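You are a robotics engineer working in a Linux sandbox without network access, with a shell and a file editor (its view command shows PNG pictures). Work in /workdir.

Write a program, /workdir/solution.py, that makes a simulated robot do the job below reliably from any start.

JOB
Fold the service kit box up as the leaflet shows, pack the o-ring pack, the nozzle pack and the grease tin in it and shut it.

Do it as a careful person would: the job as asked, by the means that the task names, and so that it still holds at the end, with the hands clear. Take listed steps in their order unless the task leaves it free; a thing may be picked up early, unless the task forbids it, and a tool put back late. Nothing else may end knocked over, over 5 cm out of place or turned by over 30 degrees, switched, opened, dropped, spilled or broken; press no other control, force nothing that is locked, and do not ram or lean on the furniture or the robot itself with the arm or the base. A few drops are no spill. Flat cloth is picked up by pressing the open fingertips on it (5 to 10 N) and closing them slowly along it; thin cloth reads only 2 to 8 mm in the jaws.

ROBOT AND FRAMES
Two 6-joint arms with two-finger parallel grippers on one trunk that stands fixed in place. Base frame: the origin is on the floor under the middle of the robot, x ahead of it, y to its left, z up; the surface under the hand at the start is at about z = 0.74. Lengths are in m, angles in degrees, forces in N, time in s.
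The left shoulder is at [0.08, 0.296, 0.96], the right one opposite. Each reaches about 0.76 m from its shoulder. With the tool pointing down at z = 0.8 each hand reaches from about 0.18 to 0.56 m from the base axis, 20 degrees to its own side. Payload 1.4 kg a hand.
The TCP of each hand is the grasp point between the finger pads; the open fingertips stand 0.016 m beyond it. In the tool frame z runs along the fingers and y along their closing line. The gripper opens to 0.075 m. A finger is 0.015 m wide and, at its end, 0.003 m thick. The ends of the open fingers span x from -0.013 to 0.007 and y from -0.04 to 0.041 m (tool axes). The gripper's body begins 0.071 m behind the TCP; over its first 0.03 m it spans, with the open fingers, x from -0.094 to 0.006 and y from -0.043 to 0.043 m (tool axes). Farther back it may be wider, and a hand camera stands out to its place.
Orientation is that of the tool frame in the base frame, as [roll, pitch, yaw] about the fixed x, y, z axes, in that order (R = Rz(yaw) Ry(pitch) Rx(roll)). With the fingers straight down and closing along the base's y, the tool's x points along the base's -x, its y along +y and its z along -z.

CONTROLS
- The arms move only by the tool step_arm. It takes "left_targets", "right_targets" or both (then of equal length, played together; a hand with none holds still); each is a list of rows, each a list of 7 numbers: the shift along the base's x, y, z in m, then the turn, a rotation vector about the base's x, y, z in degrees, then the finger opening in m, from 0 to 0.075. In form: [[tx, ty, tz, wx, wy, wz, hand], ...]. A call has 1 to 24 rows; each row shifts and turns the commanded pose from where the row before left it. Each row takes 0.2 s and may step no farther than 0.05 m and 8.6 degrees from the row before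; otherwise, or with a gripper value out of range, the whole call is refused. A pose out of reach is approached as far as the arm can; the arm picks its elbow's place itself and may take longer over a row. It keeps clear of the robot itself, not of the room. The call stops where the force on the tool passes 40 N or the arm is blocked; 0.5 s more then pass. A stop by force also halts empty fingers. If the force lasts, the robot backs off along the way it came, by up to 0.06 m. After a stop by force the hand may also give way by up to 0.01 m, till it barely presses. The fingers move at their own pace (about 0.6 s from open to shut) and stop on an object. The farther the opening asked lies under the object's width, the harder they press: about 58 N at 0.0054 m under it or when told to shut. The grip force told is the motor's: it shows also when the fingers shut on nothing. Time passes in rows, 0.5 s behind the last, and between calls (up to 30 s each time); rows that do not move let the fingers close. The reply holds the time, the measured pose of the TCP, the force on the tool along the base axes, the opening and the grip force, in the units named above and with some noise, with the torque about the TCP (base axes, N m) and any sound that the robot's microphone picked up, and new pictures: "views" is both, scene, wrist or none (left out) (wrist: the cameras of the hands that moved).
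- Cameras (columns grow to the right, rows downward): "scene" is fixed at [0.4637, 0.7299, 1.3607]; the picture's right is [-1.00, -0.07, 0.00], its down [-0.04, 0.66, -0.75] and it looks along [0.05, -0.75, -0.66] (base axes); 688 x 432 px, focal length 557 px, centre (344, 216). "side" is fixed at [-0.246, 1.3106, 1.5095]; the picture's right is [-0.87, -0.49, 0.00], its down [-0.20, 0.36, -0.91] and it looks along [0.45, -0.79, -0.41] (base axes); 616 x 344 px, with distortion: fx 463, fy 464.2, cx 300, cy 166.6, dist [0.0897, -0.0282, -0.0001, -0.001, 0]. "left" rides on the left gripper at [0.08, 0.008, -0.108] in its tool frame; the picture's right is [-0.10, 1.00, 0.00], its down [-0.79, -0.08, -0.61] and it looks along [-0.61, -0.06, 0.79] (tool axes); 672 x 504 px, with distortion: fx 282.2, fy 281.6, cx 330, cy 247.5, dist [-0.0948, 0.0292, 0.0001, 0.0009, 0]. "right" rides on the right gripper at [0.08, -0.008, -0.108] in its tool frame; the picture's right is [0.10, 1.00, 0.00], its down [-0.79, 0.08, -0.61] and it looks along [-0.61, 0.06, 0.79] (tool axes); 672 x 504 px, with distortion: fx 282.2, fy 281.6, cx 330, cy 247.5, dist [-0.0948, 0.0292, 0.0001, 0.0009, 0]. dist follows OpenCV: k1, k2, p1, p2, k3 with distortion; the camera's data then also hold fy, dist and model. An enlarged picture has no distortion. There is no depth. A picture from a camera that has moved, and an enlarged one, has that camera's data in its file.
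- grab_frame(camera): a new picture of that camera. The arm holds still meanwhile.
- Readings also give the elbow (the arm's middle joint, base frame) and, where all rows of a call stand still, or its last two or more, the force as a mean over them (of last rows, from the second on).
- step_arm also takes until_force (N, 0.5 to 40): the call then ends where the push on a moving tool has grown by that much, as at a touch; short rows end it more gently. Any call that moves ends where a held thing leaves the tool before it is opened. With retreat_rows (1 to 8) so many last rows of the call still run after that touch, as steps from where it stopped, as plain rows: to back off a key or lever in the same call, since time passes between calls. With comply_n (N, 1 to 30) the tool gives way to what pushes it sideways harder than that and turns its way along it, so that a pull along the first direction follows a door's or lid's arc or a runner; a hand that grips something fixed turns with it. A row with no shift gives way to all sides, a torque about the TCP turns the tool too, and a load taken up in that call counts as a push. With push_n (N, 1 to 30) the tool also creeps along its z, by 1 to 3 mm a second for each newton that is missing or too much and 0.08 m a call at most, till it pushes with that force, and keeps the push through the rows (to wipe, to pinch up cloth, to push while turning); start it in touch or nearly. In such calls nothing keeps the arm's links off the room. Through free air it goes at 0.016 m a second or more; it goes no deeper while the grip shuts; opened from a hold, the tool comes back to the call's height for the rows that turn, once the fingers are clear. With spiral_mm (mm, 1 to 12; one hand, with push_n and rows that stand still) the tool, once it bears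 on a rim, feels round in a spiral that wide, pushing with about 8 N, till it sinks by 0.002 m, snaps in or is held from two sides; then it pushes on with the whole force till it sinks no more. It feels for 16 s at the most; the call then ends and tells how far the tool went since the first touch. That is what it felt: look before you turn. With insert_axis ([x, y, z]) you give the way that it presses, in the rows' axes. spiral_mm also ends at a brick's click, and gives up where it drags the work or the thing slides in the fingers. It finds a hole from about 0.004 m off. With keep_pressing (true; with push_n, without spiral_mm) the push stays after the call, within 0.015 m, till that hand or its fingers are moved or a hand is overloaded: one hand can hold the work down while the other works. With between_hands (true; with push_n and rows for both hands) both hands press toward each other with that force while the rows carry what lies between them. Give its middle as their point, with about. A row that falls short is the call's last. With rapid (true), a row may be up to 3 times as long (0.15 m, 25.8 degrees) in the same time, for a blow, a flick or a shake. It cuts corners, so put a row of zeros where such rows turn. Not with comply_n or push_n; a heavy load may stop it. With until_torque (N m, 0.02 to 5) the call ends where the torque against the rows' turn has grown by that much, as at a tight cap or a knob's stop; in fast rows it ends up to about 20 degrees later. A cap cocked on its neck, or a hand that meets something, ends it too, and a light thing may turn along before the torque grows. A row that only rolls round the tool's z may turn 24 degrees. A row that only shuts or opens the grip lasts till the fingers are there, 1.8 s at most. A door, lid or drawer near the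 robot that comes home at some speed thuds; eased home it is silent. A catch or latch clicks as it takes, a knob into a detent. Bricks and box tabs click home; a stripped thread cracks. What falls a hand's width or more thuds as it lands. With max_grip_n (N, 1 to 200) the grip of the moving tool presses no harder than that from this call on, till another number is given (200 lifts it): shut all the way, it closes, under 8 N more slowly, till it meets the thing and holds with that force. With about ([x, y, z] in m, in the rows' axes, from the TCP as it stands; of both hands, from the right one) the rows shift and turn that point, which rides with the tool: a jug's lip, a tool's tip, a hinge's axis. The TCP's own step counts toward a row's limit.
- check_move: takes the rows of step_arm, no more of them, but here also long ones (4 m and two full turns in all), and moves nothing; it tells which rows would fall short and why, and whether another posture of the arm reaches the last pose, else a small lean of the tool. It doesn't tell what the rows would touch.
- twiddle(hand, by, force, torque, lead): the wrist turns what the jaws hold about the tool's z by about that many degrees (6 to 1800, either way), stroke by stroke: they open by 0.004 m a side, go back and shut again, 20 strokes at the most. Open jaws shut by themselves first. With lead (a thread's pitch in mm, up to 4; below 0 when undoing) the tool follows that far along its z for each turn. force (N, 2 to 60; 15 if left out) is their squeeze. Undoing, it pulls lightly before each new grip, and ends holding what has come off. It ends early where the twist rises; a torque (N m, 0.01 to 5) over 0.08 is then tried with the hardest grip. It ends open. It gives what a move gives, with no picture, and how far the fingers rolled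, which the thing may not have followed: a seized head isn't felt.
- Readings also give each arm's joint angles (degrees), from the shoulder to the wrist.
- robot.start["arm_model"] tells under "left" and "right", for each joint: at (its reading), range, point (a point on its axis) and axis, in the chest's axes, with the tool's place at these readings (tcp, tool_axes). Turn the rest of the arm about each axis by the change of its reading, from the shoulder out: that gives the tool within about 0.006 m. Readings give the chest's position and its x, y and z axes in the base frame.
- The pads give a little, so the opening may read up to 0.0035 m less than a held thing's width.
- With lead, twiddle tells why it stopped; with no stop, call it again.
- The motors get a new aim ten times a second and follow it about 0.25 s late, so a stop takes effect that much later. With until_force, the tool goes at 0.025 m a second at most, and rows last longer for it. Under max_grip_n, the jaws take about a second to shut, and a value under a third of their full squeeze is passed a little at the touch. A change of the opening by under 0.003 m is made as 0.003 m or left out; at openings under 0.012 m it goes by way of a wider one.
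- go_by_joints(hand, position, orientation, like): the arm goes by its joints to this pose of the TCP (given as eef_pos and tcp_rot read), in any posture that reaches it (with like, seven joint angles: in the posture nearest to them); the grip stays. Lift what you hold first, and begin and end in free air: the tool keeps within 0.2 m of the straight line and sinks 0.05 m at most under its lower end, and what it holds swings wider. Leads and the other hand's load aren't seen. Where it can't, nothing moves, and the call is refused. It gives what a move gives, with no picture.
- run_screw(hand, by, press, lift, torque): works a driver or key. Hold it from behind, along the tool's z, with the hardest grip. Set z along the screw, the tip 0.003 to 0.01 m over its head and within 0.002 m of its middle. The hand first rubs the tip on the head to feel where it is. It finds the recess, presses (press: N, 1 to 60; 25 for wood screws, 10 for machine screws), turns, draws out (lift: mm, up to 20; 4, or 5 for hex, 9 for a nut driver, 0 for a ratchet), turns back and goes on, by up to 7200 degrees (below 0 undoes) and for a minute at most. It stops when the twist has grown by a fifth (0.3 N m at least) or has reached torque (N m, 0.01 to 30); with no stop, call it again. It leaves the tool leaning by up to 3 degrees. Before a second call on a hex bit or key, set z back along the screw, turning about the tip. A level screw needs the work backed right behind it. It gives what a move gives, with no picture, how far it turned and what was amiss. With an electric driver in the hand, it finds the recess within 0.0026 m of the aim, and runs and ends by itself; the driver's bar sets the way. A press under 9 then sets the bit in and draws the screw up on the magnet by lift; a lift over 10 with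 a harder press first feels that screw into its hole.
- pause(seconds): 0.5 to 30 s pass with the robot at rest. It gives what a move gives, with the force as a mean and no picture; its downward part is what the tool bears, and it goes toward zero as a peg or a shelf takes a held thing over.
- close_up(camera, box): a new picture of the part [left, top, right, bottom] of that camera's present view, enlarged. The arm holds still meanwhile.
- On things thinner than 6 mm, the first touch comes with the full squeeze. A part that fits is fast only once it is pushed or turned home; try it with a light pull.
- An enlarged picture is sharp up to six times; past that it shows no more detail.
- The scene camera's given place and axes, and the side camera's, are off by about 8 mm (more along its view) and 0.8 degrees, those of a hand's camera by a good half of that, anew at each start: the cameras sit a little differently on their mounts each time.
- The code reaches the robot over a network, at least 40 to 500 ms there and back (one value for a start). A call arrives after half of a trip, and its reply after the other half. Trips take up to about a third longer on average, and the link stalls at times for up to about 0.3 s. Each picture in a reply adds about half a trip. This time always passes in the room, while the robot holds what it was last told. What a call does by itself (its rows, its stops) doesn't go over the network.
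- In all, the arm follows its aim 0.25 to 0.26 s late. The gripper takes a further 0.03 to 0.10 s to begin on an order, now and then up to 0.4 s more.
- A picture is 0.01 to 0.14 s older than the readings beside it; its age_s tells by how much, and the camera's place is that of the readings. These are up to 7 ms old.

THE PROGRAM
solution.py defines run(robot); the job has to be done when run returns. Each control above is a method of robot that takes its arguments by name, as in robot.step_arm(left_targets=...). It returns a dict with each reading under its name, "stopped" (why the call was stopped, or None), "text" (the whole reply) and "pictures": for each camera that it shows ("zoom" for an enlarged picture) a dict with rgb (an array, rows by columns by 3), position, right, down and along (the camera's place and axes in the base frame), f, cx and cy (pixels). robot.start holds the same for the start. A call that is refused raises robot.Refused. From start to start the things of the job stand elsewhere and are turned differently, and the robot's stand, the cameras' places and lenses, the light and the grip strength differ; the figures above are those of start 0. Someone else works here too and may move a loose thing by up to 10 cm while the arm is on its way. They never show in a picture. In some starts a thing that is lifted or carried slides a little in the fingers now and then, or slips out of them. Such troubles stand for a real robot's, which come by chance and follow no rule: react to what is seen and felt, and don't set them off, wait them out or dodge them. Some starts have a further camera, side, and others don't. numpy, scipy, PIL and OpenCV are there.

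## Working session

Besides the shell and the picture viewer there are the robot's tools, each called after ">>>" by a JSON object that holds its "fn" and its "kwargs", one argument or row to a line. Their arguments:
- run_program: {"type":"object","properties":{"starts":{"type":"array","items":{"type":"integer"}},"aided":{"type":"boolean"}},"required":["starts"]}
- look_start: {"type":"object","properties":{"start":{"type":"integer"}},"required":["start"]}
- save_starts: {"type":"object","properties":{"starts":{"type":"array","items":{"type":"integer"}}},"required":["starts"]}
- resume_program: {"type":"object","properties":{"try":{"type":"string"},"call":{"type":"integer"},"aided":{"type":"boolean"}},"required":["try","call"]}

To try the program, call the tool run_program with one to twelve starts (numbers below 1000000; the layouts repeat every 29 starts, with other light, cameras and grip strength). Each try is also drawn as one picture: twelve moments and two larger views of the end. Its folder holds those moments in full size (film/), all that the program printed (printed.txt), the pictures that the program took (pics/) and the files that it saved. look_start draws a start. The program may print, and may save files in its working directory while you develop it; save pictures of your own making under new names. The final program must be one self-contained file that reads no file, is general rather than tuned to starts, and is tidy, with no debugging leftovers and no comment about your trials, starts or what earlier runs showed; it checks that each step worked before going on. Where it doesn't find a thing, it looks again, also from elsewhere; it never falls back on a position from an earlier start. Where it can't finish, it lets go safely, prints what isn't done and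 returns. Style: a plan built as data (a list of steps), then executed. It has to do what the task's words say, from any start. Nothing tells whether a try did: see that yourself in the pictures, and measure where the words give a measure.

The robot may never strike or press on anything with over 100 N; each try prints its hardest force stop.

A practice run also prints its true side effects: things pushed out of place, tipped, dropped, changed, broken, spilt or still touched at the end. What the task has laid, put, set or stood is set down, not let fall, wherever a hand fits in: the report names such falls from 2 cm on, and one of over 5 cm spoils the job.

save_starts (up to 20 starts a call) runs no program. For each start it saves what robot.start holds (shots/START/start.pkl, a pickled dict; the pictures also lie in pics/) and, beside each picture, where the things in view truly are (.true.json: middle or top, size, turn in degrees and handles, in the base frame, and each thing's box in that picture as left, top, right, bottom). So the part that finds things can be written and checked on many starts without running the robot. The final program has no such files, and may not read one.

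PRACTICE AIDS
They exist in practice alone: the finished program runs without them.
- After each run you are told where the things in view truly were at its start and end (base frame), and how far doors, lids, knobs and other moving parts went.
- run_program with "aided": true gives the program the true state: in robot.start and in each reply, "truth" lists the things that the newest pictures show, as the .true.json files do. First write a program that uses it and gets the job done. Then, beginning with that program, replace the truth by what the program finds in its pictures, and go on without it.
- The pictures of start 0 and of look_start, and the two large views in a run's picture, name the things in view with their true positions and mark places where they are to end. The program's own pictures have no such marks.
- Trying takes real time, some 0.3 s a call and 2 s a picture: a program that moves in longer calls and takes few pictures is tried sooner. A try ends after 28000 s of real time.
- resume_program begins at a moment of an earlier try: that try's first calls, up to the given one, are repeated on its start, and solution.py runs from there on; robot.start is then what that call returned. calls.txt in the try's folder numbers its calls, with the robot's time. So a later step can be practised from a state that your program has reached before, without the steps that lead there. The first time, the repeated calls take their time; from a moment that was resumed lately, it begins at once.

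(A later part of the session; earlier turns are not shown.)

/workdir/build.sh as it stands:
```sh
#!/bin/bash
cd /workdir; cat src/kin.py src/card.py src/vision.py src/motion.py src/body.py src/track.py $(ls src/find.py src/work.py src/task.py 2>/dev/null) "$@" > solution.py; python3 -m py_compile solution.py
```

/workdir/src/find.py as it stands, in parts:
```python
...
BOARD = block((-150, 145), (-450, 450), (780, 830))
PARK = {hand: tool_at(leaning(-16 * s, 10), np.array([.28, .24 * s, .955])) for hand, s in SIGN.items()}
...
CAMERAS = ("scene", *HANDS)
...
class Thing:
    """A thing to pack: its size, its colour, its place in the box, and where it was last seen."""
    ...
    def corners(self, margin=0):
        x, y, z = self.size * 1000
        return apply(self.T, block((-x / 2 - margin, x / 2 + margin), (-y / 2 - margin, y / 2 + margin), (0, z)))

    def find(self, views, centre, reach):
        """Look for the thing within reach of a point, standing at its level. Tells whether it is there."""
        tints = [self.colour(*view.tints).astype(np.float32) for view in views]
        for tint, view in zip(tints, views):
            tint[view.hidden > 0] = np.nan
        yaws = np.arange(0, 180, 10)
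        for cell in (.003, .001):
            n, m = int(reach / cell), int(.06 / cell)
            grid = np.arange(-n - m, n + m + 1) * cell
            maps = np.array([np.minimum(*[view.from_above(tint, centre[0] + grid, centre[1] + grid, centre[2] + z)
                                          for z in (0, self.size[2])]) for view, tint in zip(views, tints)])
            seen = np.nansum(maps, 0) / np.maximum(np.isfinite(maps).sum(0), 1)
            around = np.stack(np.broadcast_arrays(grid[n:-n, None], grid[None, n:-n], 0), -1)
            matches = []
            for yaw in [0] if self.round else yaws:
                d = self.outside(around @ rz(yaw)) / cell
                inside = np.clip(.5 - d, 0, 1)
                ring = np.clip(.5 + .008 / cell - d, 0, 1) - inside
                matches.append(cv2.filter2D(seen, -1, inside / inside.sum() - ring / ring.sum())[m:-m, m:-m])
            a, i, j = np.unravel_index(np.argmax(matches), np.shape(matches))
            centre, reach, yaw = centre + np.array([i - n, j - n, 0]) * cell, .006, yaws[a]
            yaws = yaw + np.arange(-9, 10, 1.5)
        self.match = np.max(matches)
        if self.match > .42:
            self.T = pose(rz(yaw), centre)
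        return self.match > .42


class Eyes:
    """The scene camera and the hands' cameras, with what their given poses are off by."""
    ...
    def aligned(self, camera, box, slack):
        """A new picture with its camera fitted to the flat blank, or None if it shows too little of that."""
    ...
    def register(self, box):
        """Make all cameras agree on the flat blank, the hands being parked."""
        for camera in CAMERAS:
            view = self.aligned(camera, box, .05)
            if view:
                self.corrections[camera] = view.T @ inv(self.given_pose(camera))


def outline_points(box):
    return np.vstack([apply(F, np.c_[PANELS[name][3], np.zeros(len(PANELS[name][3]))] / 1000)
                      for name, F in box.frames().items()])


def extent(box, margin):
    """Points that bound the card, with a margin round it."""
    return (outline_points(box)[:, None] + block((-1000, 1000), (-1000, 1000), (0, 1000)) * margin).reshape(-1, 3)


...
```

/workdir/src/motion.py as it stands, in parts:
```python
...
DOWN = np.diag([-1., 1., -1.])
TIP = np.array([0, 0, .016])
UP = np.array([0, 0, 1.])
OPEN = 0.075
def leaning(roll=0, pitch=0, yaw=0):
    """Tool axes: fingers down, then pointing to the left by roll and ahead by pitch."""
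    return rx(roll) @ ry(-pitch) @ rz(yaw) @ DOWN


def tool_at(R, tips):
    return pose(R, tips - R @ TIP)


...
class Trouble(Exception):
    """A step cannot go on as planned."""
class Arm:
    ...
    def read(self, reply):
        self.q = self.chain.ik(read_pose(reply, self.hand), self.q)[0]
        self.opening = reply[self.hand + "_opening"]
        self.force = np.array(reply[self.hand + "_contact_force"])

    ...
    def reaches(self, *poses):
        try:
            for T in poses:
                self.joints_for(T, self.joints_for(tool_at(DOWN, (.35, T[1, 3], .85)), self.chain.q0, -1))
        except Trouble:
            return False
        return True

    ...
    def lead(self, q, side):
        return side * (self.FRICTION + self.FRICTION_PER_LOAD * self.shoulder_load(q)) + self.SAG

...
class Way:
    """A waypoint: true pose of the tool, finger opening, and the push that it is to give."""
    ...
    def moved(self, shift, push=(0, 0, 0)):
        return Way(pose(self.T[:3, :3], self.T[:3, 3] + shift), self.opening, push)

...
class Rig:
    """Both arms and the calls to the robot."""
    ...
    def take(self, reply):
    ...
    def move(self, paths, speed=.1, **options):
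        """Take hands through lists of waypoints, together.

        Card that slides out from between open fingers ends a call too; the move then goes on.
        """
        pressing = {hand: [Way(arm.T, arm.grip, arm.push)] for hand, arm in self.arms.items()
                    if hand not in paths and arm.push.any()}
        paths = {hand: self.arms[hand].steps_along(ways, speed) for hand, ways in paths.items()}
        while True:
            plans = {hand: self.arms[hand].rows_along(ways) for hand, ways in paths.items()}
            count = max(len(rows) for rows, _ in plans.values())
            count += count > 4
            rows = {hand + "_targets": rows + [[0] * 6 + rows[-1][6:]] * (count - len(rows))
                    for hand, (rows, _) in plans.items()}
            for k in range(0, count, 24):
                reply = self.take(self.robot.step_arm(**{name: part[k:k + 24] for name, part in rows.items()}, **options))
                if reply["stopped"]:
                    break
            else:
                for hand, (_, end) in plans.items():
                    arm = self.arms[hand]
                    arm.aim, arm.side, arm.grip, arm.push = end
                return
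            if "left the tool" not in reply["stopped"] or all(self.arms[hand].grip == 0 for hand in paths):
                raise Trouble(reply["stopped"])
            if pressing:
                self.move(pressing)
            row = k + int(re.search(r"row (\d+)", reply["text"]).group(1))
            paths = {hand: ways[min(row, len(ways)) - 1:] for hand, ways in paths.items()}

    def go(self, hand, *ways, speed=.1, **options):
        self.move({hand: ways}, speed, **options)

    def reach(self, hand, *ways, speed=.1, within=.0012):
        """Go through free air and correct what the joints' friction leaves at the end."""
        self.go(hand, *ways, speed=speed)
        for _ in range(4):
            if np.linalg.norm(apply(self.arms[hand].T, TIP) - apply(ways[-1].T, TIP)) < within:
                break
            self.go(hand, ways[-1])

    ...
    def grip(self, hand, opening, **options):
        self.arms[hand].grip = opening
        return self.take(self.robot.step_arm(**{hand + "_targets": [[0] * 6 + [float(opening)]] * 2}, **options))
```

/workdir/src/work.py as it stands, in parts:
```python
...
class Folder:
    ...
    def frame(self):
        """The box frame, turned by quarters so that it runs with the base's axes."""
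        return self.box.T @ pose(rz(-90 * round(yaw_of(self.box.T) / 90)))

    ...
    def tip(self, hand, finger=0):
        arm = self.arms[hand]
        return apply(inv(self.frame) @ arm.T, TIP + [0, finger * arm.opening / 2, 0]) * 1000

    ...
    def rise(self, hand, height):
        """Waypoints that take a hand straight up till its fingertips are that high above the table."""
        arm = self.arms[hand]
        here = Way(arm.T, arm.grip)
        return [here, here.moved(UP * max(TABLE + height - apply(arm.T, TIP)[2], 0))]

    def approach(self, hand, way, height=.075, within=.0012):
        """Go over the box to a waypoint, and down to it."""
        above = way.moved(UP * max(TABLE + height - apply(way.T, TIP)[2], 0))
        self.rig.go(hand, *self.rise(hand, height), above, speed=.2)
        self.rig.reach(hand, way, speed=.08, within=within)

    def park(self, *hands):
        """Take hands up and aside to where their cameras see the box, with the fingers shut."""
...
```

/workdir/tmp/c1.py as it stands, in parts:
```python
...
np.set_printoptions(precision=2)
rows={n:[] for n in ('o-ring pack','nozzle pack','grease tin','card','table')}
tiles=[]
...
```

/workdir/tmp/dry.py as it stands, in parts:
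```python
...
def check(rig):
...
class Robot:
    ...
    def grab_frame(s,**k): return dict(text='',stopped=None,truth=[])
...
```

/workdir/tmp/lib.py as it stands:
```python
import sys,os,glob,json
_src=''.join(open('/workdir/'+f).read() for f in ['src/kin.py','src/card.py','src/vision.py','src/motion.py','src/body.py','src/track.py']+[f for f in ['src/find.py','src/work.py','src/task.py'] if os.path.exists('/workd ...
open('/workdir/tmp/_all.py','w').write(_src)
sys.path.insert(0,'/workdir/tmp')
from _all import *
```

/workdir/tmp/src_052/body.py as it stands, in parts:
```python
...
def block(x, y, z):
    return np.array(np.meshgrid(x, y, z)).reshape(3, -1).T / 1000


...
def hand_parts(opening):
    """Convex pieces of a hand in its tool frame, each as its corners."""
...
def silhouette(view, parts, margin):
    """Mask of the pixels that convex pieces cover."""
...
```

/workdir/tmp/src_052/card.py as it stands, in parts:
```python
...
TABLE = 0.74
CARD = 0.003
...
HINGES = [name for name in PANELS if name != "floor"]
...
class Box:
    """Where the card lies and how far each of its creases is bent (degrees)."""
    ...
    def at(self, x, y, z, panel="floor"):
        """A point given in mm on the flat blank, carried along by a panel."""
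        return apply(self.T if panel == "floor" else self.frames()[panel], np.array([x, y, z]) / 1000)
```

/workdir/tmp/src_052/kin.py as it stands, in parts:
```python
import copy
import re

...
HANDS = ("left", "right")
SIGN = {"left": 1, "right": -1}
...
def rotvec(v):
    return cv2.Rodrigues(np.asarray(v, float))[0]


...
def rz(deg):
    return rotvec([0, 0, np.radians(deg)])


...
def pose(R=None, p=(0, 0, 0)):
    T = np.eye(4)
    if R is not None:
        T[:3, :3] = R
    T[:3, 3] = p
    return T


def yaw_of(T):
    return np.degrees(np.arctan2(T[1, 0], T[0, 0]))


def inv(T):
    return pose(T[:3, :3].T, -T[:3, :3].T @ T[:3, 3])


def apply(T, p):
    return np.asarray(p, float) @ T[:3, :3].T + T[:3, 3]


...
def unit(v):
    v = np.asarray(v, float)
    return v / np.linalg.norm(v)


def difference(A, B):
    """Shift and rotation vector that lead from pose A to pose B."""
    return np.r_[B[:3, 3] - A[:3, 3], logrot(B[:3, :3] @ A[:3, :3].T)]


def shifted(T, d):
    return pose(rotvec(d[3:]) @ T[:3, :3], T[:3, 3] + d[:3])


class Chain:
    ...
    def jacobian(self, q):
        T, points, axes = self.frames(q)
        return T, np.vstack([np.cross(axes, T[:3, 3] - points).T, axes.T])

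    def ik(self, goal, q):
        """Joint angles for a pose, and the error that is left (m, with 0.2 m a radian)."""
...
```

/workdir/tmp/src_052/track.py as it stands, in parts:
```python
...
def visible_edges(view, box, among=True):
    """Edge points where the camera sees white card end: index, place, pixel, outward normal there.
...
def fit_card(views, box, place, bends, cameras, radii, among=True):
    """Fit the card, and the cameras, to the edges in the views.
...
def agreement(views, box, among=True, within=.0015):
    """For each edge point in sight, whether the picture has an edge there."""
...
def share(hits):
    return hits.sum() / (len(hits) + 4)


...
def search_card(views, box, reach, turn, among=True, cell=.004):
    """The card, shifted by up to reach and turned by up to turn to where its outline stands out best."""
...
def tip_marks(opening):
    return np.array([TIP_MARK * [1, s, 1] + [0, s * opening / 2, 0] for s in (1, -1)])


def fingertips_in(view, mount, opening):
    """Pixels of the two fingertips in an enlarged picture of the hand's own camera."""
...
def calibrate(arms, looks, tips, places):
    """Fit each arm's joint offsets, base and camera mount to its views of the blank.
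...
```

```bash
cd /workdir; sed -i 's/^import re$/import re\nfrom collections import namedtuple\nfrom functools import partial/' src/kin.py
cat > src/task.py <<'E'


# ---------------------------------------------------------------- handling the things

# Poses of the left hand's fingertips for calibration: place (mm), roll, pitch and yaw.
HIGH_VIEWS = [((-30, 60, 160), 0, 0, 0), ((30, 170, 140), -25, 10, -40), ((-20, 0, 140), 12, 12, 30)]
LOW_VIEWS = [((0, 180, 70), -55, 8, 0), ((0, 110, 70), -30, 5, 0), ((-25, 0, 45), 0, 0, 0), ((0, 60, 90), 25, 5, 0),
             ((0, 60, 70), 0, 10, -80), ((-80, 30, 60), 0, 28, 0), ((-60, 90, 80), -10, 0, 30)]

# Where the card and the hands sweep low over the table, about the blank's working place (mm).
WORK_AREA = [(-200, 340), (100, 340), (110, 220), (300, 150), (320, -30), (230, -200), (90, -265), (-200, -265)]


def room(points, areas):
    """The least distance of points from the convex hulls of the areas; below zero inside."""
    hulls = [cv2.convexHull(np.float32(area[:, :2])) for area in areas]
    return min(-cv2.pointPolygonTest(hull, (float(p[0]), float(p[1])), True) for hull in hulls for p in points)


def clear_of_board(way):
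    points = apply(way.T, np.vstack(hand_parts(way.opening)))
    return np.hypot(np.maximum(points[:, 0] - BOARD[:, 0].max(), 0), np.maximum(points[:, 2] - BOARD[:, 2].max(), 0)).min() > .026


class Job(Folder):
    """All that the steps of the plan do and check."""

    def __init__(self, robot):
        super().__init__(Rig(robot), None)
        self.eyes = Eyes(self.rig)
        self.things = [Thing("o-ring pack", (75, 45, 18), dark_blue, (32, 25)),
                       Thing("nozzle pack", (85, 36, 19), yellow, (27, -29)),
                       Thing("grease tin", (47, 47, 18), red, (-46, -2))]
        self.looks, self.tips, self.places = {hand: [] for hand in HANDS}, {hand: [] for hand in HANDS}, []
        self.home = None
        self.held = {}

    # Looking and calibrating.

    def find_blank(self):
        self.park(*HANDS)
        for camera in CAMERAS:
            view = self.eyes.take(camera)
            box = search_card([view], Box(pose(None, (.39, 0, TABLE))), .22, 44)
            fit_card([view], box, np.zeros(6), {}, [[.015] * 3 + [.05] * 3], [.015, .01, .006, .003, .002])
            hits = agreement([view], box)
            if share(hits) > .8 and hits.sum() > 100:
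                self.box = box
                self.survey(HIGH_VIEWS, pose(None, (.37, 0, TABLE)), .08)
                self.home = pose(None, (np.clip(self.box.T[0, 3] - .06, .36, .40), 0, TABLE))
                return
        raise Trouble("no camera shows the blank")

    def survey(self, poses, frame, slack):
        """Calibrate the arms and the cameras on the flat blank, seen from these poses."""
        def seen_from(hand):
            view, arm = self.eyes.aligned(hand, self.box, slack), self.arms[hand]
            return [(arm.q, arm.side, len(self.places), inv(self.box.T) @ view.T)] if view else []

        looks = {hand: seen_from(hand) for hand in HANDS}
        for hand, s in SIGN.items():
            arm = self.arms[hand]
            for (x, y, z), roll, pitch, yaw in poses:
                way = self.way(leaning(s * roll, pitch, s * yaw), (x, s * y, z), OPEN * (z < 50), frame=frame)
                self.rig.go(hand, way, speed=.2)
                looks[hand] += seen_from(hand)
                if way.opening:
                    view = self.eyes.take(hand, apply(arm.T, tip_marks(OPEN + .05)))
                    pixels = fingertips_in(view, arm.mount, arm.opening)
                    self.tips[hand] += [] if pixels is None else [(view, arm.opening, pixels)]
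            self.park(hand)
        if min(map(len, looks.values())) <= len(poses) / 2:
            raise Trouble("the hands' cameras show too little of the blank")
        looks = {hand: self.looks[hand] + looks[hand] for hand in HANDS}
        places, misfits = calibrate(self.arms, looks, self.tips, [*self.places, self.box.T])
        self.misfits = misfits
        if np.percentile(misfits, 80) > .002:
            raise Trouble("the views of the blank disagree")
        self.looks, self.places, self.box.T = looks, places, places[-1]
        for hand in HANDS:
            self.rig.go(hand, Way(PARK[hand], 0.))
        self.eyes.register(self.box)

    def look(self, creases={}):
        """Park the hands and see how the card and the things lie now."""
        self.park(*HANDS)
        for margin in (.05, .2):
            views = [self.eyes.take(camera, extent(self.box, margin)) for camera in CAMERAS]
            for thing in self.things:
                if thing.T is not None and not self.packed(thing):
                    thing.find(views, thing.T[:3, 3], .12)
            for view in views:
                view.hidden |= silhouette(view, [t.corners(2) for t in self.things if t.T is not None], 2)
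            self.trust, box = follow_card(views, self.box, creases)
            if self.trust > .55:
                self.box = box
                return views
        raise Trouble("the pictures do not show the box clearly")

    def search_table(self, things):
        """Look for things all over the table: from the parking poses, then from over either side."""
        for y in (None, .33, .12):
            views = [self.eyes.take("scene")]
            for hand, s in SIGN.items():
                if y:
                    self.rig.go(hand, Way(tool_at(leaning(0, 5), np.array([.30, s * y, .96])), 0.), speed=.2)
                views.append(self.eyes.take(hand))
                self.park(hand)
            things = [thing for thing in things if not thing.find(views, np.array([.42, -.02, TABLE]), .42)]
            if not things:
                return
        raise Trouble(f"the {things[0].name} is nowhere to be seen")

    # Moving things.

    def hand_for(self, thing):
        return "left" if thing.T[1, 3] > self.box.T[1, 3] else "right"

    def reaching(self, hand, point, push=0, shift=(0, 0)):
        """Shut fingertips at a point, pointing down, or outward where it is far."""
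        out = (point - self.arms[hand].shoulder) * [1, 1, 0]
        tilt = np.clip((np.linalg.norm(out) - .43) * 210, 0, 42)
        R = rotvec(np.cross(unit(out), UP) * np.radians(tilt)) @ leaning(0, 0, .6 * np.degrees(np.arctan2(out[1], out[0])))
        return Way(tool_at(R, point), 0., (*shift, -push))

    def slide(self, tracks, force):
        """Press fingertips on the first points of their tracks and draw what lies there along."""
        for hand, track in tracks.items():
            self.approach(hand, self.reaching(hand, track[0] + .01 * UP), within=.002)
        self.rig.move({hand: [self.reaching(hand, track[0]), self.reaching(hand, track[0], force)]
                       for hand, track in tracks.items()}, .03)
        self.rig.move({hand: [self.reaching(hand, p, force, .35 * force * unit(track[-1] - track[0])[:2]) for p in track]
                       for hand, track in tracks.items()}, .06)
        self.rig.move({hand: self.rise(hand, .04) for hand in tracks}, .05)

    def straighten(self):
        d = difference(self.box.T, self.home)
        self.slide({hand: [apply(shifted(self.box.T, d * t), (-.02, .1 * s, CARD)) for t in np.linspace(0, 1, 6)]
                    for hand, s in SIGN.items()}, 5)

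    def others(self, thing):
        return [other.corners() for other in self.things if other is not thing]

    def sweep(self):
        """The area that the blank covers on its way to its working place."""
        return np.vstack([outline_points(self.box), outline_points(Box(self.home))])

    def work_area(self):
        return apply(self.home, np.c_[WORK_AREA, np.zeros(len(WORK_AREA))] / 1000)

    def grasp_for(self, hand, thing):
        """The best way to take a thing from above, if there is one."""
        yaws = np.arange(-90, 91, 15) if thing.round else (yaw_of(thing.T) + 90) % 180 + np.array([-270, -90, 90])
        opening = min(thing.size[1] + .024, OPEN)
        ways = {yaw: Way(tool_at(leaning(0, 0, yaw), thing.T[:3, 3] + .005 * UP), opening) for yaw in yaws if abs(yaw) < 130}

        def merit(yaw):
            fingers = apply(ways[yaw].T, block((-20, 7), np.array([-1, 1]) * (opening * 500 + 5), 0))
            return min(room(fingers, self.others(thing)), .012) - 1e-5 * abs(yaw)

        for yaw in sorted(ways, key=merit, reverse=True):
            if self.arms[hand].reaches(ways[yaw].T, ways[yaw].moved(.07 * UP).T) and clear_of_board(ways[yaw]):
                return ways[yaw]

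    def draw_near(self, hand, thing):
        """Draw a thing that cannot be taken where it lies to where it can."""
        start, areas = thing.T[:3, 3], [*self.others(thing), outline_points(self.box)]
        ends = block(np.arange(min(start[0] * 1000 + 60, 380), 540, 15), np.arange(-335, 330, 15), TABLE * 1000)
        ends = ends[np.abs(np.linalg.norm((ends - self.arms[hand].shoulder)[:, :2], axis=1) - .36) < .07]
        end = max(ends, key=lambda end: 3 * min(room(np.linspace(start, end, 6)[2:], areas), .055) - np.linalg.norm(end - start))
        self.slide({hand: np.linspace(start, end, 6) + thing.size[2] * UP}, 4)
        thing.T = pose(thing.T[:3, :3], end)

    def pick(self, thing):
        """Take a thing up and tell the hand; a thing that first had to be drawn nearer gives None."""
        hand = self.hand_for(thing)
        for _ in range(4):
            seen, grasp = thing.T[:3, 3], self.grasp_for(hand, thing)
            over = grasp.moved(.06 * UP) if grasp else self.reaching(hand, seen + .08 * UP)
            self.approach(hand, over, self.headroom(hand), .003)
            if not thing.find([self.eyes.take(hand)], seen, .12):
                self.park(hand)
                self.search_table([thing])
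                return None
            if np.linalg.norm(thing.T[:3, 3] - seen) < .012:
                break
        grasp = self.grasp_for(hand, thing)
        if grasp is None:
            return self.draw_near(hand, thing)
        self.rig.go(hand, grasp.moved(.025 * UP))
        self.rig.reach(hand, grasp, speed=.06, within=.002)
        self.rig.grip(hand, 0., max_grip_n=25)
        self.held[hand] = thing
        self.check_hold(hand)
        thing.T = self.arms[hand].T @ inv(grasp.T) @ thing.T
        return hand

    def headroom(self, hand):
        """The height for the fingertips to cross the box at."""
        return max(outline_points(self.box)[:, 2].max() - TABLE + .02, .065) if hand == "right" else .075

    def check_hold(self, hand):
        thing = self.held[hand]
        if abs(self.arms[hand].opening - thing.size[1] + .001) > .005:
            raise Trouble(f"the {thing.name} is not held properly")

    def put(self, hand, target, height):
        """Carry the held thing to a pose and set it down there."""
        thing, arm = self.held[hand], self.arms[hand]

        def at_target():
            hold = inv(thing.T) @ arm.T
            turn = -yaw_of(hold @ pose(DOWN)) if thing.round else 180 * round(yaw_of(hold @ pose(DOWN)) / -180)
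            return Way(target @ pose(rz(turn)) @ hold, 0.)

        hold = inv(arm.T) @ thing.T
        self.approach(hand, at_target().moved(min(height - .005, .058) * UP), height, .003)
        self.check_hold(hand)
        thing.T = arm.T @ hold
        self.rig.go(hand, at_target().moved(.015 * UP), speed=.06)
        thing.T = arm.T @ hold
        self.rig.reach(hand, at_target(), speed=.04, within=.0015)
        thing.T = target
        self.release(hand)

    def release(self, hand):
        self.rig.grip(hand, min(self.held.pop(hand).size[1] + .009, OPEN), max_grip_n=200)

    def set_aside(self, areas):
        """Move the first thing that lies in any of these areas to a free spot."""
        thing = self.in_the_way(areas)[0]
        hand = self.pick(thing)
        if hand:
            spots = block(np.arange(385, 540, 10), SIGN[hand] * np.arange(200, 335, 10), TABLE * 1000)
            spots = spots[np.linalg.norm((spots - self.arms[hand].shoulder)[:, :2], axis=1) < .455]
            outline = thing.corners() @ thing.T[:3, :3] - thing.T[:3, 3] @ thing.T[:3, :3]
            spot = max(spots, key=lambda p: 3 * min(room(outline + p, [*areas, *self.others(thing)]), .02)
                       + min(room(outline + p, [self.work_area()]), .02) - .02 * p[0] * -SIGN[hand])
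            self.put(hand, pose(None, spot), .035)

    def in_the_way(self, areas):
        return [thing for thing in self.things if not self.packed(thing) and room(thing.corners(), areas) < .008]

    def packed(self, thing):
        return bool(np.all(np.abs(apply(inv(self.box.T), thing.corners()) - [.002, 0, .012]) < [.06, .081, .02]))

    def withdraw(self):
        """Set down what is held, let go of the card, and park."""
        for hand, arm in self.arms.items():
            if hand in self.held:
                if arm.opening > .01:
                    self.rig.go(hand, Way(arm.T, 0.).moved((TABLE + .005 - apply(arm.T, TIP)[2]) * UP), until_force=8)
                self.release(hand)
            elif apply(arm.T, TIP)[2] < TABLE + .19:
                here = Way(arm.T, arm.opening + .012 * (arm.opening > .001))
                self.rig.go(hand, here, here.moved(-.035 * arm.T[:3, 2] + .005 * UP), speed=.05)
        self.park(*HANDS)

    def lies_at(self, T, within=.012, turn=3):
        d = difference(self.box.T, T)
        return np.linalg.norm(d[:3]) < within and abs(np.degrees(d[5])) < turn


# ---------------------------------------------------------------- the plan

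Step = namedtuple("Step", "name act done creases tries", defaults=({}, 3))


def plan(job):
    return [
        Step("find the blank", job.find_blank, lambda: job.home is not None, None),
        Step("find the things to pack", partial(job.search_table, job.things),
             lambda: all(thing.T is not None for thing in job.things), None),
        Step("clear the blank's way", lambda: job.set_aside([job.sweep()]), lambda: not job.in_the_way([job.sweep()]), {}, 8),
        Step("lay the blank straight", job.straighten, lambda: job.lies_at(job.home), {}, 4),
        Step("make room for folding", lambda: job.set_aside([job.work_area()]),
             lambda: not job.in_the_way([job.work_area()]), {}, 9),
        Step("calibrate close to the blank", lambda: job.survey(LOW_VIEWS, job.box.T, .01), lambda: len(job.places) > 1),
    ]


def carry_out(job, step):
    """Do a step till the pictures show it done, or its tries are used up."""
    for _ in range(step.tries):
        if step.done():
            return True
        try:
            try:
                step.act()
            except (Trouble, job.rig.robot.Refused) as trouble:
                print(f"{step.name}: {trouble}")
                job.withdraw()
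            if step.creases is not None:
                job.look(step.creases)
        except (Trouble, job.rig.robot.Refused) as trouble:
            print(f"{step.name}: {trouble}")
    return step.done()


def run(robot):
    job = Job(robot)
    steps = plan(job)
    while steps and carry_out(job, steps[0]):
        steps.pop(0)
    job.withdraw()
    print("Not done: " + "; ".join(step.name for step in steps) if steps else "The box is folded, packed and shut.")
E
cp exp/dev.py exp/dev_old.py
cat > exp/dev.py <<'E'

import pickle, os, time, traceback
np.set_printoptions(precision=1,suppress=True,linewidth=200)
def truth_angles(truth):
    out={}
    for t in truth:
        if 'now' in t and t['name'].startswith('service kit box '):
            n=t['name'][16:].replace('lid wing','wing')
            out[n if n in HINGES else 'tuck' if ('flap' in n or 'tuck' in n) else n]=t['now']
    return out
def truth_box(truth):
    T={t['name']:t for t in truth}; A=[];B=[]
    ref={'':(0,0),' left front ear':(-94.3,109),' right front ear':(-94.3,-109),' left side':(0,109.2),' right side':(0,-109.2),' inner wall':(-143.1,0),' front wall':(-91.9,0),' wall top':(-117.7,0),' back wall':(91.9,0),' left back ear':(91.1,109),' right back ear':(91.1,-109),' lid':(178.3,0),' left lid wing':(181.1,98.8),' right lid wing':(181.1,-98.8)}
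    for k,p in ref.items():
        if 'service kit box'+k in T: A.append(complex(*p)/1000); B.append(complex(*T['service kit box'+k]['centre'][:2]))
    A,B=np.array(A),np.array(B); r=((B-B.mean())*np.conj(A-A.mean())).sum(); r/=abs(r); c=B.mean()-r*A.mean()
    return pose(rz(np.degrees(np.angle(r))),[c.real,c.imag,.74])
def overlay(view,box,name=None):
    im=np.ascontiguousarray(view.rgb[...,::-1]); k,P,u,n=visible_edges(view,box); ok=agreement([view],box)
    im[view.hidden>0]=im[view.hidden>0]//2+np.uint8([60,0,0])
    for p,o in zip(u,ok): cv2.circle(im,(int(p[0]*16),int(p[1]*16)),16,(0,200,0) if o else (0,0,255),-1,cv2.LINE_AA,4)
    if name: cv2.imwrite(name,im)
    return im
def abbr(k): return ''.join(w[0] for w in k.split()).upper()
def short(a): return ' '.join(abbr(k)+f'={v:.0f}' for k,v in a.items() if abs(v)>2.5)
class Count:
    def __init__(s,robot,n=0): s.robot=robot; s.n=n; s.start=robot.start; s.Refused=robot.Refused; s.truth={}; s.fresh={}; s.t=0; s.note(robot.start)
    def note(s,r):
        s.t=r.get('time_s',s.t)
        if r.get('truth') and r.get('pictures'):
            s.truth|={t['name']:t for t in r['truth']}; s.fresh|={t['name']:t for t in r['truth']}
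    def __getattr__(s,k):
        f=getattr(s.robot,k)
        def g(**kw):
            s.n+=1; r=f(**kw); s.note(r)
            extra=[l[:200] for l in r['text'].split('\n') if not l.startswith(('time','left_','right_','chest','left joints','right joints')) and 'times; it has' not in l and l.strip() and l!='taken' and not l.startswith('stops so far')]
            if extra: print('  call',s.n,extra)
            return r
        return g
def register_module():
    import sys,types
    m=types.ModuleType(__name__); m.__dict__.update(globals()); sys.modules[__name__]=m
def lean_view(v):
    v=copy.copy(v); v.rgb=cv2.imencode('.png',v.rgb)[1]; v.hidden=cv2.imencode('.png',v.hidden)[1]; v.white=None; v.tints=None; return v
def full_view(v,table=None):
    v=copy.copy(v); v.rgb=cv2.imdecode(v.rgb,1); v.hidden=cv2.imdecode(v.hidden,0); v.white=cv2.GaussianBlur(v.rgb.min(2).astype(np.float32)/255,(0,0),.6); return v
def save(name,job):
    register_module(); r=job.rig.robot; job.rig.robot=None; rep=job.rig.reply; job.rig.reply=None
    for t in job.tips.values():
        for v,_,_ in t: v.tints=v.white=v.rgb=v.hidden=None
    pickle.dump((r.n,job),open(f'ck_{name}.pkl','wb')); job.rig.robot=r; job.rig.reply=rep
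class U(pickle.Unpickler):
    def find_class(s,m,n): return globals()[n] if n in globals() and not m.startswith(('numpy','scipy','builtins')) else super().find_class(m,n)
def load(path,robot):
    n,job=U(open('/workdir/runs/'+path,'rb')).load(); job.rig.robot=Count(robot,n); job.rig.reply=robot.start
    return job
def load_of(arm):
    qa=arm.chain.ik(arm.aim,arm.q)[0]; J=arm.chain.jacobian(arm.q)[1]
    tau=(qa-arm.q-arm.lead(arm.q,arm.side))*arm.STIFFNESS; w=1/(arm.FRICTION*arm.STIFFNESS)
    return np.linalg.lstsq(J[:3].T*w[:,None],tau*w,rcond=None)[0]
def true_place(job):
    T=job.rig.robot.truth; b=T.get('service kit box')
    if not b: return None
    ax=[T[k]['axis'] for k in T if k.endswith(('front wall','back wall')) and k in job.rig.robot.fresh]
    yaw=np.degrees(np.arctan2(-ax[0][0],ax[0][1])) if ax and not b.get('tilt') else b['yaw']+90
    return np.array(b['centre']),(yaw-yaw_of(job.box.T)+90)%180-90,b.get('tilt')
def report(job,tag):
    r=job.rig.robot; b=job.box
    out=f'{tag} t{r.t:.0f} trust{getattr(job,"trust",0):.2f} box{b.T[:2,3]*1000} {yaw_of(b.T):.1f} {short(b.angles)}'
    p=true_place(job)
    if p:
        ta=truth_angles(r.fresh.values())
        out+=f' || off{(p[0]-b.T[:3,3])[:2]*1000} {p[1]:.1f}'+(f' tilt{p[2]}' if p[2] else '')+' true: '+' '.join(f'{abbr(k)}={v:.0f}' for k,v in ta.items() if abs(v-b.angles[k])>2.5)
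        for t in job.things:
            if t.T is not None and t.name in r.fresh:
                c=r.fresh[t.name]; e=(np.array(c['centre'])-t.T[:3,3])[:2]*1000-(p[0]-b.T[:3,3])[:2]*1000; y=0 if t.round else (c['yaw']-yaw_of(t.T)+90)%180-90
                if np.abs(e).max()>3.5 or abs(y)>4 or c.get('tilt'): out+=f' !{t.name[:3]}{e} {y:.0f} m{t.match:.2f} tilt{c.get("tilt")}'
    print(out)
def say(job,tag,h=None,finger=0,cam='scene'):
    r=job.rig.robot; r.fresh={}; r.grab_frame(camera=cam); out='    '+tag
    if h:
        a=job.arms[h]; out+=f' {job.tip(h,finger)} F{job.frame[:3,:3].T@load_of(a)} o{a.opening*1000:.1f}'
    p=true_place(job); print(out,short(truth_angles(r.fresh.values())),f'box{(p[0]-job.box.T[:3,3])*1000} {p[1]:.0f} t{p[2]}' if p else '')
_follow=follow_card; _look=Job.look; _survey=Job.survey; _find=Thing.find
LOOKS=[]
def follow_card(views,box,creases):
    LOOKS.append(([lean_view(v) for v in views],copy.deepcopy(box),dict(creases))); return _follow(views,box,creases)
def look(job,creases={}):
    r=job.rig.robot; r.fresh={}; LOOKS.clear(); t=time.process_time()
    try: views=_look(job,creases)
    finally:
        register_module(); pickle.dump((LOOKS[:],list(r.fresh.values()),job.things,job.eyes.table),open(f'look_{r.n:04d}.pkl','wb'))
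    cv2.imwrite(f'look_{r.n:04d}.jpg',np.hstack([cv2.resize(overlay(v,job.box),(600,int(600*v.size[1]/v.size[0])))[:376] for v in views]))
    report(job,f'  look{r.n} cpu{time.process_time()-t:.1f}'); return views
def survey(job,*a):
    try: _survey(job,*a)
    finally: print('  survey',[len(v) for v in job.looks.values()],[len(v) for v in job.tips.values()],getattr(job,'misfits',np.zeros(0))*1000)
    report(job,'  surveyed')
def find(t,views,centre,reach):
    ok=_find(t,views,centre,reach)
    if len(views)==1 or reach>.2: print(f'    {t.name} m{t.match:.2f}',t.T[:3,3]*1000 if ok else None,f'{yaw_of(t.T):.0f}' if ok else '')
    return ok
Job.look=look; Job.survey=survey; Thing.find=find
RESUME=None; UNTIL=None
def run(robot):
    t0=time.time()
    if RESUME: job=load(f'{RESUME[0]}/ck_{RESUME[1]}.pkl',robot); first=RESUME[1]
    else: job=Job(Count(robot)); first=0
    steps=plan(job)
    for k,step in list(enumerate(steps))[first:UNTIL]:
        save(k,job)
        if not step.done(): print(f'[{k}] {step.name} call {job.rig.robot.n} real{time.time()-t0:.0f}')
        if not carry_out(job,step): print('FAILED',step.name); break
    else: save(k+1,job); print('end call',job.rig.robot.n,f'real{time.time()-t0:.0f}')
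    job.withdraw()
E
./build.sh exp/dev.py && echo ok
```

```text
ok
```

```bash
cd /workdir; python3 - <<'E'
p='src/find.py'; s=open(p).read()
s=s.replace("        yaws = np.arange(0, 180, 10)\n","        yaws = np.arange(0, 1 if self.round else 180, 10)\n").replace("for yaw in [0] if self.round else yaws:","for yaw in yaws:").replace("            yaws = yaw + np.arange(-9, 10, 1.5)\n","            yaws = yaws if self.round else yaw + np.arange(-9, 10, 1.5)\n")
open(p,'w').write(s)
p='src/motion.py'; s=open(p).read()
s=s.replace('''            if "left the tool" not in reply''','''            if "until_force" in options:
                return
            if "left the tool" not in reply''')
open(p,'w').write(s)
p='src/task.py'; s=open(p).read()
a=s.index('        thing, arm = self.held[hand], self.arms[hand]'); b=s.index('    def release')
s=s[:a]+'''        thing, arm = self.held[hand], self.arms[hand]
        hold = inv(thing.T) @ arm.T
        askew = yaw_of(hold @ pose(DOWN))
        there = Way(target @ pose(rz(-askew if thing.round else 180 * round(askew / 180))) @ hold, 0.)
        self.approach(hand, there.moved(min(height - .005, .058) * UP), height, .003)
        self.check_hold(hand)
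        self.rig.go(hand, there.moved(.015 * UP), speed=.06)
        self.rig.reach(hand, there, speed=.04, within=.0015)
        thing.T = target
        self.release(hand)

'''+s[b:]
open(p,'w').write(s)
E
cd tmp; cat > v2.py <<'E'
from lib import *
from lay3 import things
import time
for k in range(20):
    s=pickle.load(open(f'../shots/{k}/start.pkl','rb')); T=things(k); tb=Box(truth_box(list(T.values())))
    class R:
        start=s
        def grab_frame(self,camera): return dict(pictures=s['pictures'])
    job=Job(R()); views=[]
    for c in CAMERAS:
        v=job.eyes.take(c); b=search_card([v],Box(pose(None,(.39,0,.74))),.22,44)
        fit_card([v],b,np.zeros(6),{},[[.015]*3+[.05]*3],[.015,.01,.006,.003,.002])
        if share(agreement([v],b))<.8: continue
        v.T=tb.T@inv(b.T)@v.T; views.append(v)
    out=f'{k} {len(views)}'; t0=time.time()
    for t in job.things:
        ok=_find(t,views,np.array([.42,-.02,TABLE]),.42) if False else sys.modules['_all']._find(t,views,np.array([.42,-.02,TABLE]),.42)
        c=T.get(t.name); out+=f' | m{t.match:.2f}'
        if ok and c: out+=f" {(t.T[:2,3]-c['centre'][:2])*1000}"+('' if t.round else f" {(yaw_of(t.T)-c['yaw']+90)%180-90:.0f}")
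    print(out,f'{time.time()-t0:.1f}s')
E
python3 v2.py
```

```text
0 3 | m0.80 [ 1. -1.] 0 | m0.83 [ 2. -2.] 0 | m0.78 [ 1. -1.] 0.4s
1 3 | m0.83 [1. 0.] 0 | m0.83 [ 2. -1.] -0 | m0.74 [1. 0.] 0.4s
2 3 | m0.79 [1. 0.] 0 | m0.86 [ 1. -1.] -0 | m0.69 [ 2. -1.] 0.4s
3 3 | m0.76 [2. 0.] 0 | m0.88 [ 2. -1.] 0 | m0.80 [ 3. -2.] 0.4s
4 3 | m0.86 [1. 0.] 0 | m0.82 [2. 1.] -0 | m0.73 [1. 0.] 0.4s
5 3 | m0.71 [0. 0.] 0 | m0.86 [ 1. -1.] 0 | m0.74 [ 1. -1.] 0.4s
6 3 | m0.54 [2. 2.] 0 | m0.79 [ 1. -3.] 0 | m0.80 [ 2. -1.] 0.4s
7 3 | m0.55 [ 1. -0.] -0 | m0.88 [ 1. -1.] 0 | m0.77 [ 2. -1.] 0.4s
8 3 | m0.85 [1. 0.] 0 | m0.86 [ 3. -2.] 0 | m0.78 [ 1. -1.] 0.4s
9 2 | m0.81 [ 0. -0.] 0 | m0.88 [ 2. -2.] 0 | m0.84 [ 2. -1.] 0.4s
10 2 | m0.50 [-0.  0.] 0 | m0.76 [ 2. -0.] 2 | m0.74 [1. 0.] 0.4s
11 3 | m0.81 [1. 1.] -0 | m0.89 [ 1. -1.] -1 | m0.82 [ 3. -1.] 0.4s
12 3 | m0.69 [1. 1.] 0 | m0.83 [1. 0.] 0 | m0.73 [ 1. -0.] 0.4s
13 3 | m0.79 [0. 0.] 0 | m0.80 [ 3. -0.] 0 | m0.78 [2. 0.] 0.4s
14 3 | m0.83 [1. 0.] -0 | m0.76 [ 3. -3.] 2 | m0.78 [ 1. -1.] 0.5s
15 3 | m0.76 [1. 1.] 0 | m0.80 [1. 1.] 1 | m0.75 [1. 0.] 0.4s
16 3 | m0.79 [1. 0.] 1 | m0.89 [ 2. -1.] -0 | m0.81 [ 1. -1.] 0.4s
17 3 | m0.84 [1. 1.] 2 | m0.85 [2. 0.] 0 | m0.76 [1. 0.] 0.4s
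18 3 | m0.76 [1. 0.] 0 | m0.80 [ 3. -1.] 0 | m0.83 [ 1. -1.] 0.4s
19 3 | m0.59 [0. 1.] 1 | m0.22 | m0.86 [ 2. -2.] 0.4s
```

```bash
cd /workdir; ./build.sh exp/dev.py
```

```text
(no output)
```

>>> {"fn": "run_program", "kwargs": {
  "starts": [6,12],
  "aided": true
}}

```text
start 6: the program crashed; ended at 0 s after 0 calls; force stops 0; side effects: none; picture: runs/053_start6/film.png
truly, at the start (base frame, m): service kit box middle [0.465, -0.056, 0.741], turned -77.0 degrees; o-ring pack middle [0.579, 0.168, 0.749], turned -129.0 degrees; service kit box inside top [0.467, -0.055, 0.743], turned -77.0 degrees; nozzle pack middle [0.683, -0.324, 0.749], turned 108.0 degrees; grease tin middle [0.598, -0.257, 0.749], turned 93.0 degrees; service kit box left front ear middle [0.349, 0.029, 0.741], turned to -0.0 degrees (shut 90.0, open 0.0); service kit box inner wall middle [0.326, -0.089, 0.741], turned to -0.0 degrees (shut 90.0, open 0.0); service kit box wall top middle [0.351, -0.083, 0.741], turned to -0.0 degrees (shut 90.0, open 0.0); service kit box right front ear middle [0.399, -0.184, 0.741], turned to -0.0 degrees (shut 90.0, open 0.0); service kit box front wall middle [0.376, -0.077, 0.741], turned to -0.0 degrees (shut 90.0, open 0.0); service kit box left side middle [0.44, 0.05, 0.741], turned to 0.0 degrees (shut 90.0, open 0.0); service kit box right side middle [0.491, -0.162, 0.741], turned to 0.0 degrees (shut 90.0, open 0.0); service kit box left back ear middle [0.529, 0.071, 0.741], turned to 0.0 degrees (shut 90.0, open 0.0); service kit box back wall middle [0.555, -0.035, 0.741], turned to -0.0 degrees (shut 90.0, open 0.0); service kit box right back ear middle [0.579, -0.141, 0.741], turned to 0.0 degrees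 (shut 90.0, open 0.0); service kit box left lid wing middle [0.619, 0.082, 0.741], turned to 0.0 degrees (shut 90.0, open 0.0)
truly, at the end (base frame, m): service kit box middle [0.465, -0.056, 0.741], turned -77.0 degrees; o-ring pack middle [0.579, 0.168, 0.749], turned -129.0 degrees; service kit box inside top [0.467, -0.055, 0.743], turned -77.0 degrees; nozzle pack middle [0.683, -0.324, 0.749], turned 108.0 degrees; grease tin middle [0.598, -0.257, 0.749], turned 93.0 degrees; service kit box left front ear middle [0.349, 0.029, 0.741], turned to -0.0 degrees (shut 90.0, open 0.0); service kit box inner wall middle [0.326, -0.089, 0.741], turned to -0.0 degrees (shut 90.0, open 0.0); service kit box wall top middle [0.351, -0.083, 0.741], turned to -0.0 degrees (shut 90.0, open 0.0); service kit box right front ear middle [0.399, -0.184, 0.741], turned to -0.0 degrees (shut 90.0, open 0.0); service kit box front wall middle [0.376, -0.077, 0.741], turned to -0.0 degrees (shut 90.0, open 0.0); service kit box left side middle [0.44, 0.05, 0.741], turned to 0.0 degrees (shut 90.0, open 0.0); service kit box right side middle [0.491, -0.162, 0.741], turned to 0.0 degrees (shut 90.0, open 0.0); service kit box left back ear middle [0.529, 0.071, 0.741], turned to 0.0 degrees (shut 90.0, open 0.0); service kit box back wall middle [0.555, -0.035, 0.741], turned to -0.0 degrees (shut 90.0, open 0.0); service kit box right back ear middle [0.579, -0.141, 0.741], turned to 0.0 degrees (shut 90.0, open 0.0); service kit box left lid wing middle [0.619, 0.082, 0.741], turned to 0.0 degrees (shut 90.0, open 0.0)
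truly, parts that move: service kit box left front ear turns from 90 (shut) to 0 (open) degrees: -0 at the start, -0 to -0 on the way, -0 at the end; service kit box inner wall turns from 90 (shut) to 0 (open) degrees: -0 at the start, -0 to -0 on the way, -0 at the end; service kit box wall top turns from 90 (shut) to 0 (open) degrees: -0 at the start, -0 to -0 on the way, -0 at the end; service kit box right front ear turns from 90 (shut) to 0 (open) degrees: -0 at the start, -0 to -0 on the way, -0 at the end; service kit box front wall turns from 90 (shut) to 0 (open) degrees: -0 at the start, -0 to -0 on the way, -0 at the end; service kit box left side turns from 90 (shut) to 0 (open) degrees: 0 at the start, 0 to 0 on the way, 0 at the end; service kit box right side turns from 90 (shut) to 0 (open) degrees: 0 at the start, 0 to 0 on the way, 0 at the end; service kit box left back ear turns from 90 (shut) to 0 (open) degrees: 0 at the start, 0 to 0 on the way, 0 at the end
Traceback (most recent call last):
  File "solution.py", line 1021, in <module>
    class Job(Folder):
              ^^^^^^
NameError: name 'Folder' is not defined. Did you mean: 'filter'?

start 12: the program crashed; ended at 0 s after 0 calls; force stops 0; side effects: none; picture: runs/053_start12/film.png
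truly, at the start (base frame, m): service kit box middle [0.439, -0.152, 0.741], turned -105.0 degrees; o-ring pack middle [0.258, 0.051, 0.749], turned -33.0 degrees; service kit box inside top [0.44, -0.152, 0.743], turned -105.0 degrees; nozzle pack middle [0.326, -0.313, 0.749], turned -179.0 degrees; grease tin middle [0.54, -0.359, 0.749], turned -15.0 degrees; service kit box left front ear middle [0.376, -0.022, 0.741], turned to -0.0 degrees (shut 90.0, open 0.0); service kit box inner wall middle [0.3, -0.115, 0.741], turned to 0.0 degrees (shut 90.0, open 0.0); service kit box wall top middle [0.325, -0.122, 0.741], turned to -0.0 degrees (shut 90.0, open 0.0); service kit box front wall middle [0.35, -0.128, 0.741], turned to -0.0 degrees (shut 90.0, open 0.0); service kit box right front ear middle [0.319, -0.233, 0.741], turned to -0.0 degrees (shut 90.0, open 0.0); service kit box left side middle [0.467, -0.047, 0.741], turned to 0.0 degrees (shut 90.0, open 0.0); service kit box right side middle [0.41, -0.257, 0.741], turned to 0.0 degrees (shut 90.0, open 0.0); service kit box right back ear middle [0.498, -0.281, 0.741], turned to 0.0 degrees (shut 90.0, open 0.0); service kit box left back ear middle [0.555, -0.07, 0.741], turned to 0.0 degrees (shut 90.0, open 0.0); adjusting knob middle [0.455, -0.62, 0.853], turned -90.0 degrees; service kit box back wall middle [0.527, -0.176, 0.741], turned to -0.0 degrees (shut 90.0, open 0.0)
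truly, at the end (base frame, m): service kit box middle [0.439, -0.152, 0.741], turned -105.0 degrees; o-ring pack middle [0.258, 0.051, 0.749], turned -33.0 degrees; service kit box inside top [0.44, -0.152, 0.743], turned -105.0 degrees; nozzle pack middle [0.326, -0.313, 0.749], turned -179.0 degrees; grease tin middle [0.54, -0.359, 0.749], turned -15.0 degrees; service kit box left front ear middle [0.376, -0.022, 0.741], turned to -0.0 degrees (shut 90.0, open 0.0); service kit box inner wall middle [0.3, -0.115, 0.741], turned to 0.0 degrees (shut 90.0, open 0.0); service kit box wall top middle [0.325, -0.122, 0.741], turned to -0.0 degrees (shut 90.0, open 0.0); service kit box front wall middle [0.35, -0.128, 0.741], turned to -0.0 degrees (shut 90.0, open 0.0); service kit box right front ear middle [0.319, -0.233, 0.741], turned to -0.0 degrees (shut 90.0, open 0.0); service kit box left side middle [0.467, -0.047, 0.741], turned to 0.0 degrees (shut 90.0, open 0.0); service kit box right side middle [0.41, -0.257, 0.741], turned to 0.0 degrees (shut 90.0, open 0.0); service kit box right back ear middle [0.498, -0.281, 0.741], turned to 0.0 degrees (shut 90.0, open 0.0); service kit box left back ear middle [0.555, -0.07, 0.741], turned to 0.0 degrees (shut 90.0, open 0.0); adjusting knob middle [0.455, -0.62, 0.853], turned -90.0 degrees; service kit box back wall middle [0.527, -0.176, 0.741], turned to -0.0 degrees (shut 90.0, open 0.0)
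truly, parts that move: service kit box left front ear turns from 90 (shut) to 0 (open) degrees: -0 at the start, -0 to -0 on the way, -0 at the end; service kit box inner wall turns from 90 (shut) to 0 (open) degrees: 0 at the start, 0 to 0 on the way, 0 at the end; service kit box wall top turns from 90 (shut) to 0 (open) degrees: -0 at the start, -0 to -0 on the way, -0 at the end; service kit box front wall turns from 90 (shut) to 0 (open) degrees: -0 at the start, -0 to -0 on the way, -0 at the end; service kit box right front ear turns from 90 (shut) to 0 (open) degrees: -0 at the start, -0 to -0 on the way, -0 at the end; service kit box left side turns from 90 (shut) to 0 (open) degrees: 0 at the start, 0 to 0 on the way, 0 at the end; service kit box right side turns from 90 (shut) to 0 (open) degrees: 0 at the start, 0 to 0 on the way, 0 at the end; service kit box right back ear turns from 90 (shut) to 0 (open) degrees: 0 at the start, 0 to 0 on the way, 0 at the end
Traceback (most recent call last):
  File "solution.py", line 1021, in <module>
    class Job(Folder):
              ^^^^^^
NameError: name 'Folder' is not defined. Did you mean: 'filter'?
```

```bash
cd /workdir; cat > build.sh <<'E'
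#!/bin/bash
cd /workdir; cat src/kin.py src/card.py src/vision.py src/motion.py src/body.py src/track.py src/find.py src/work.py src/task.py "$@" > solution.py; python3 -c "import runpy; runpy.run_path('solution.py')['run']" && echo built
E
./build.sh exp/dev.py
```

```text
built
```

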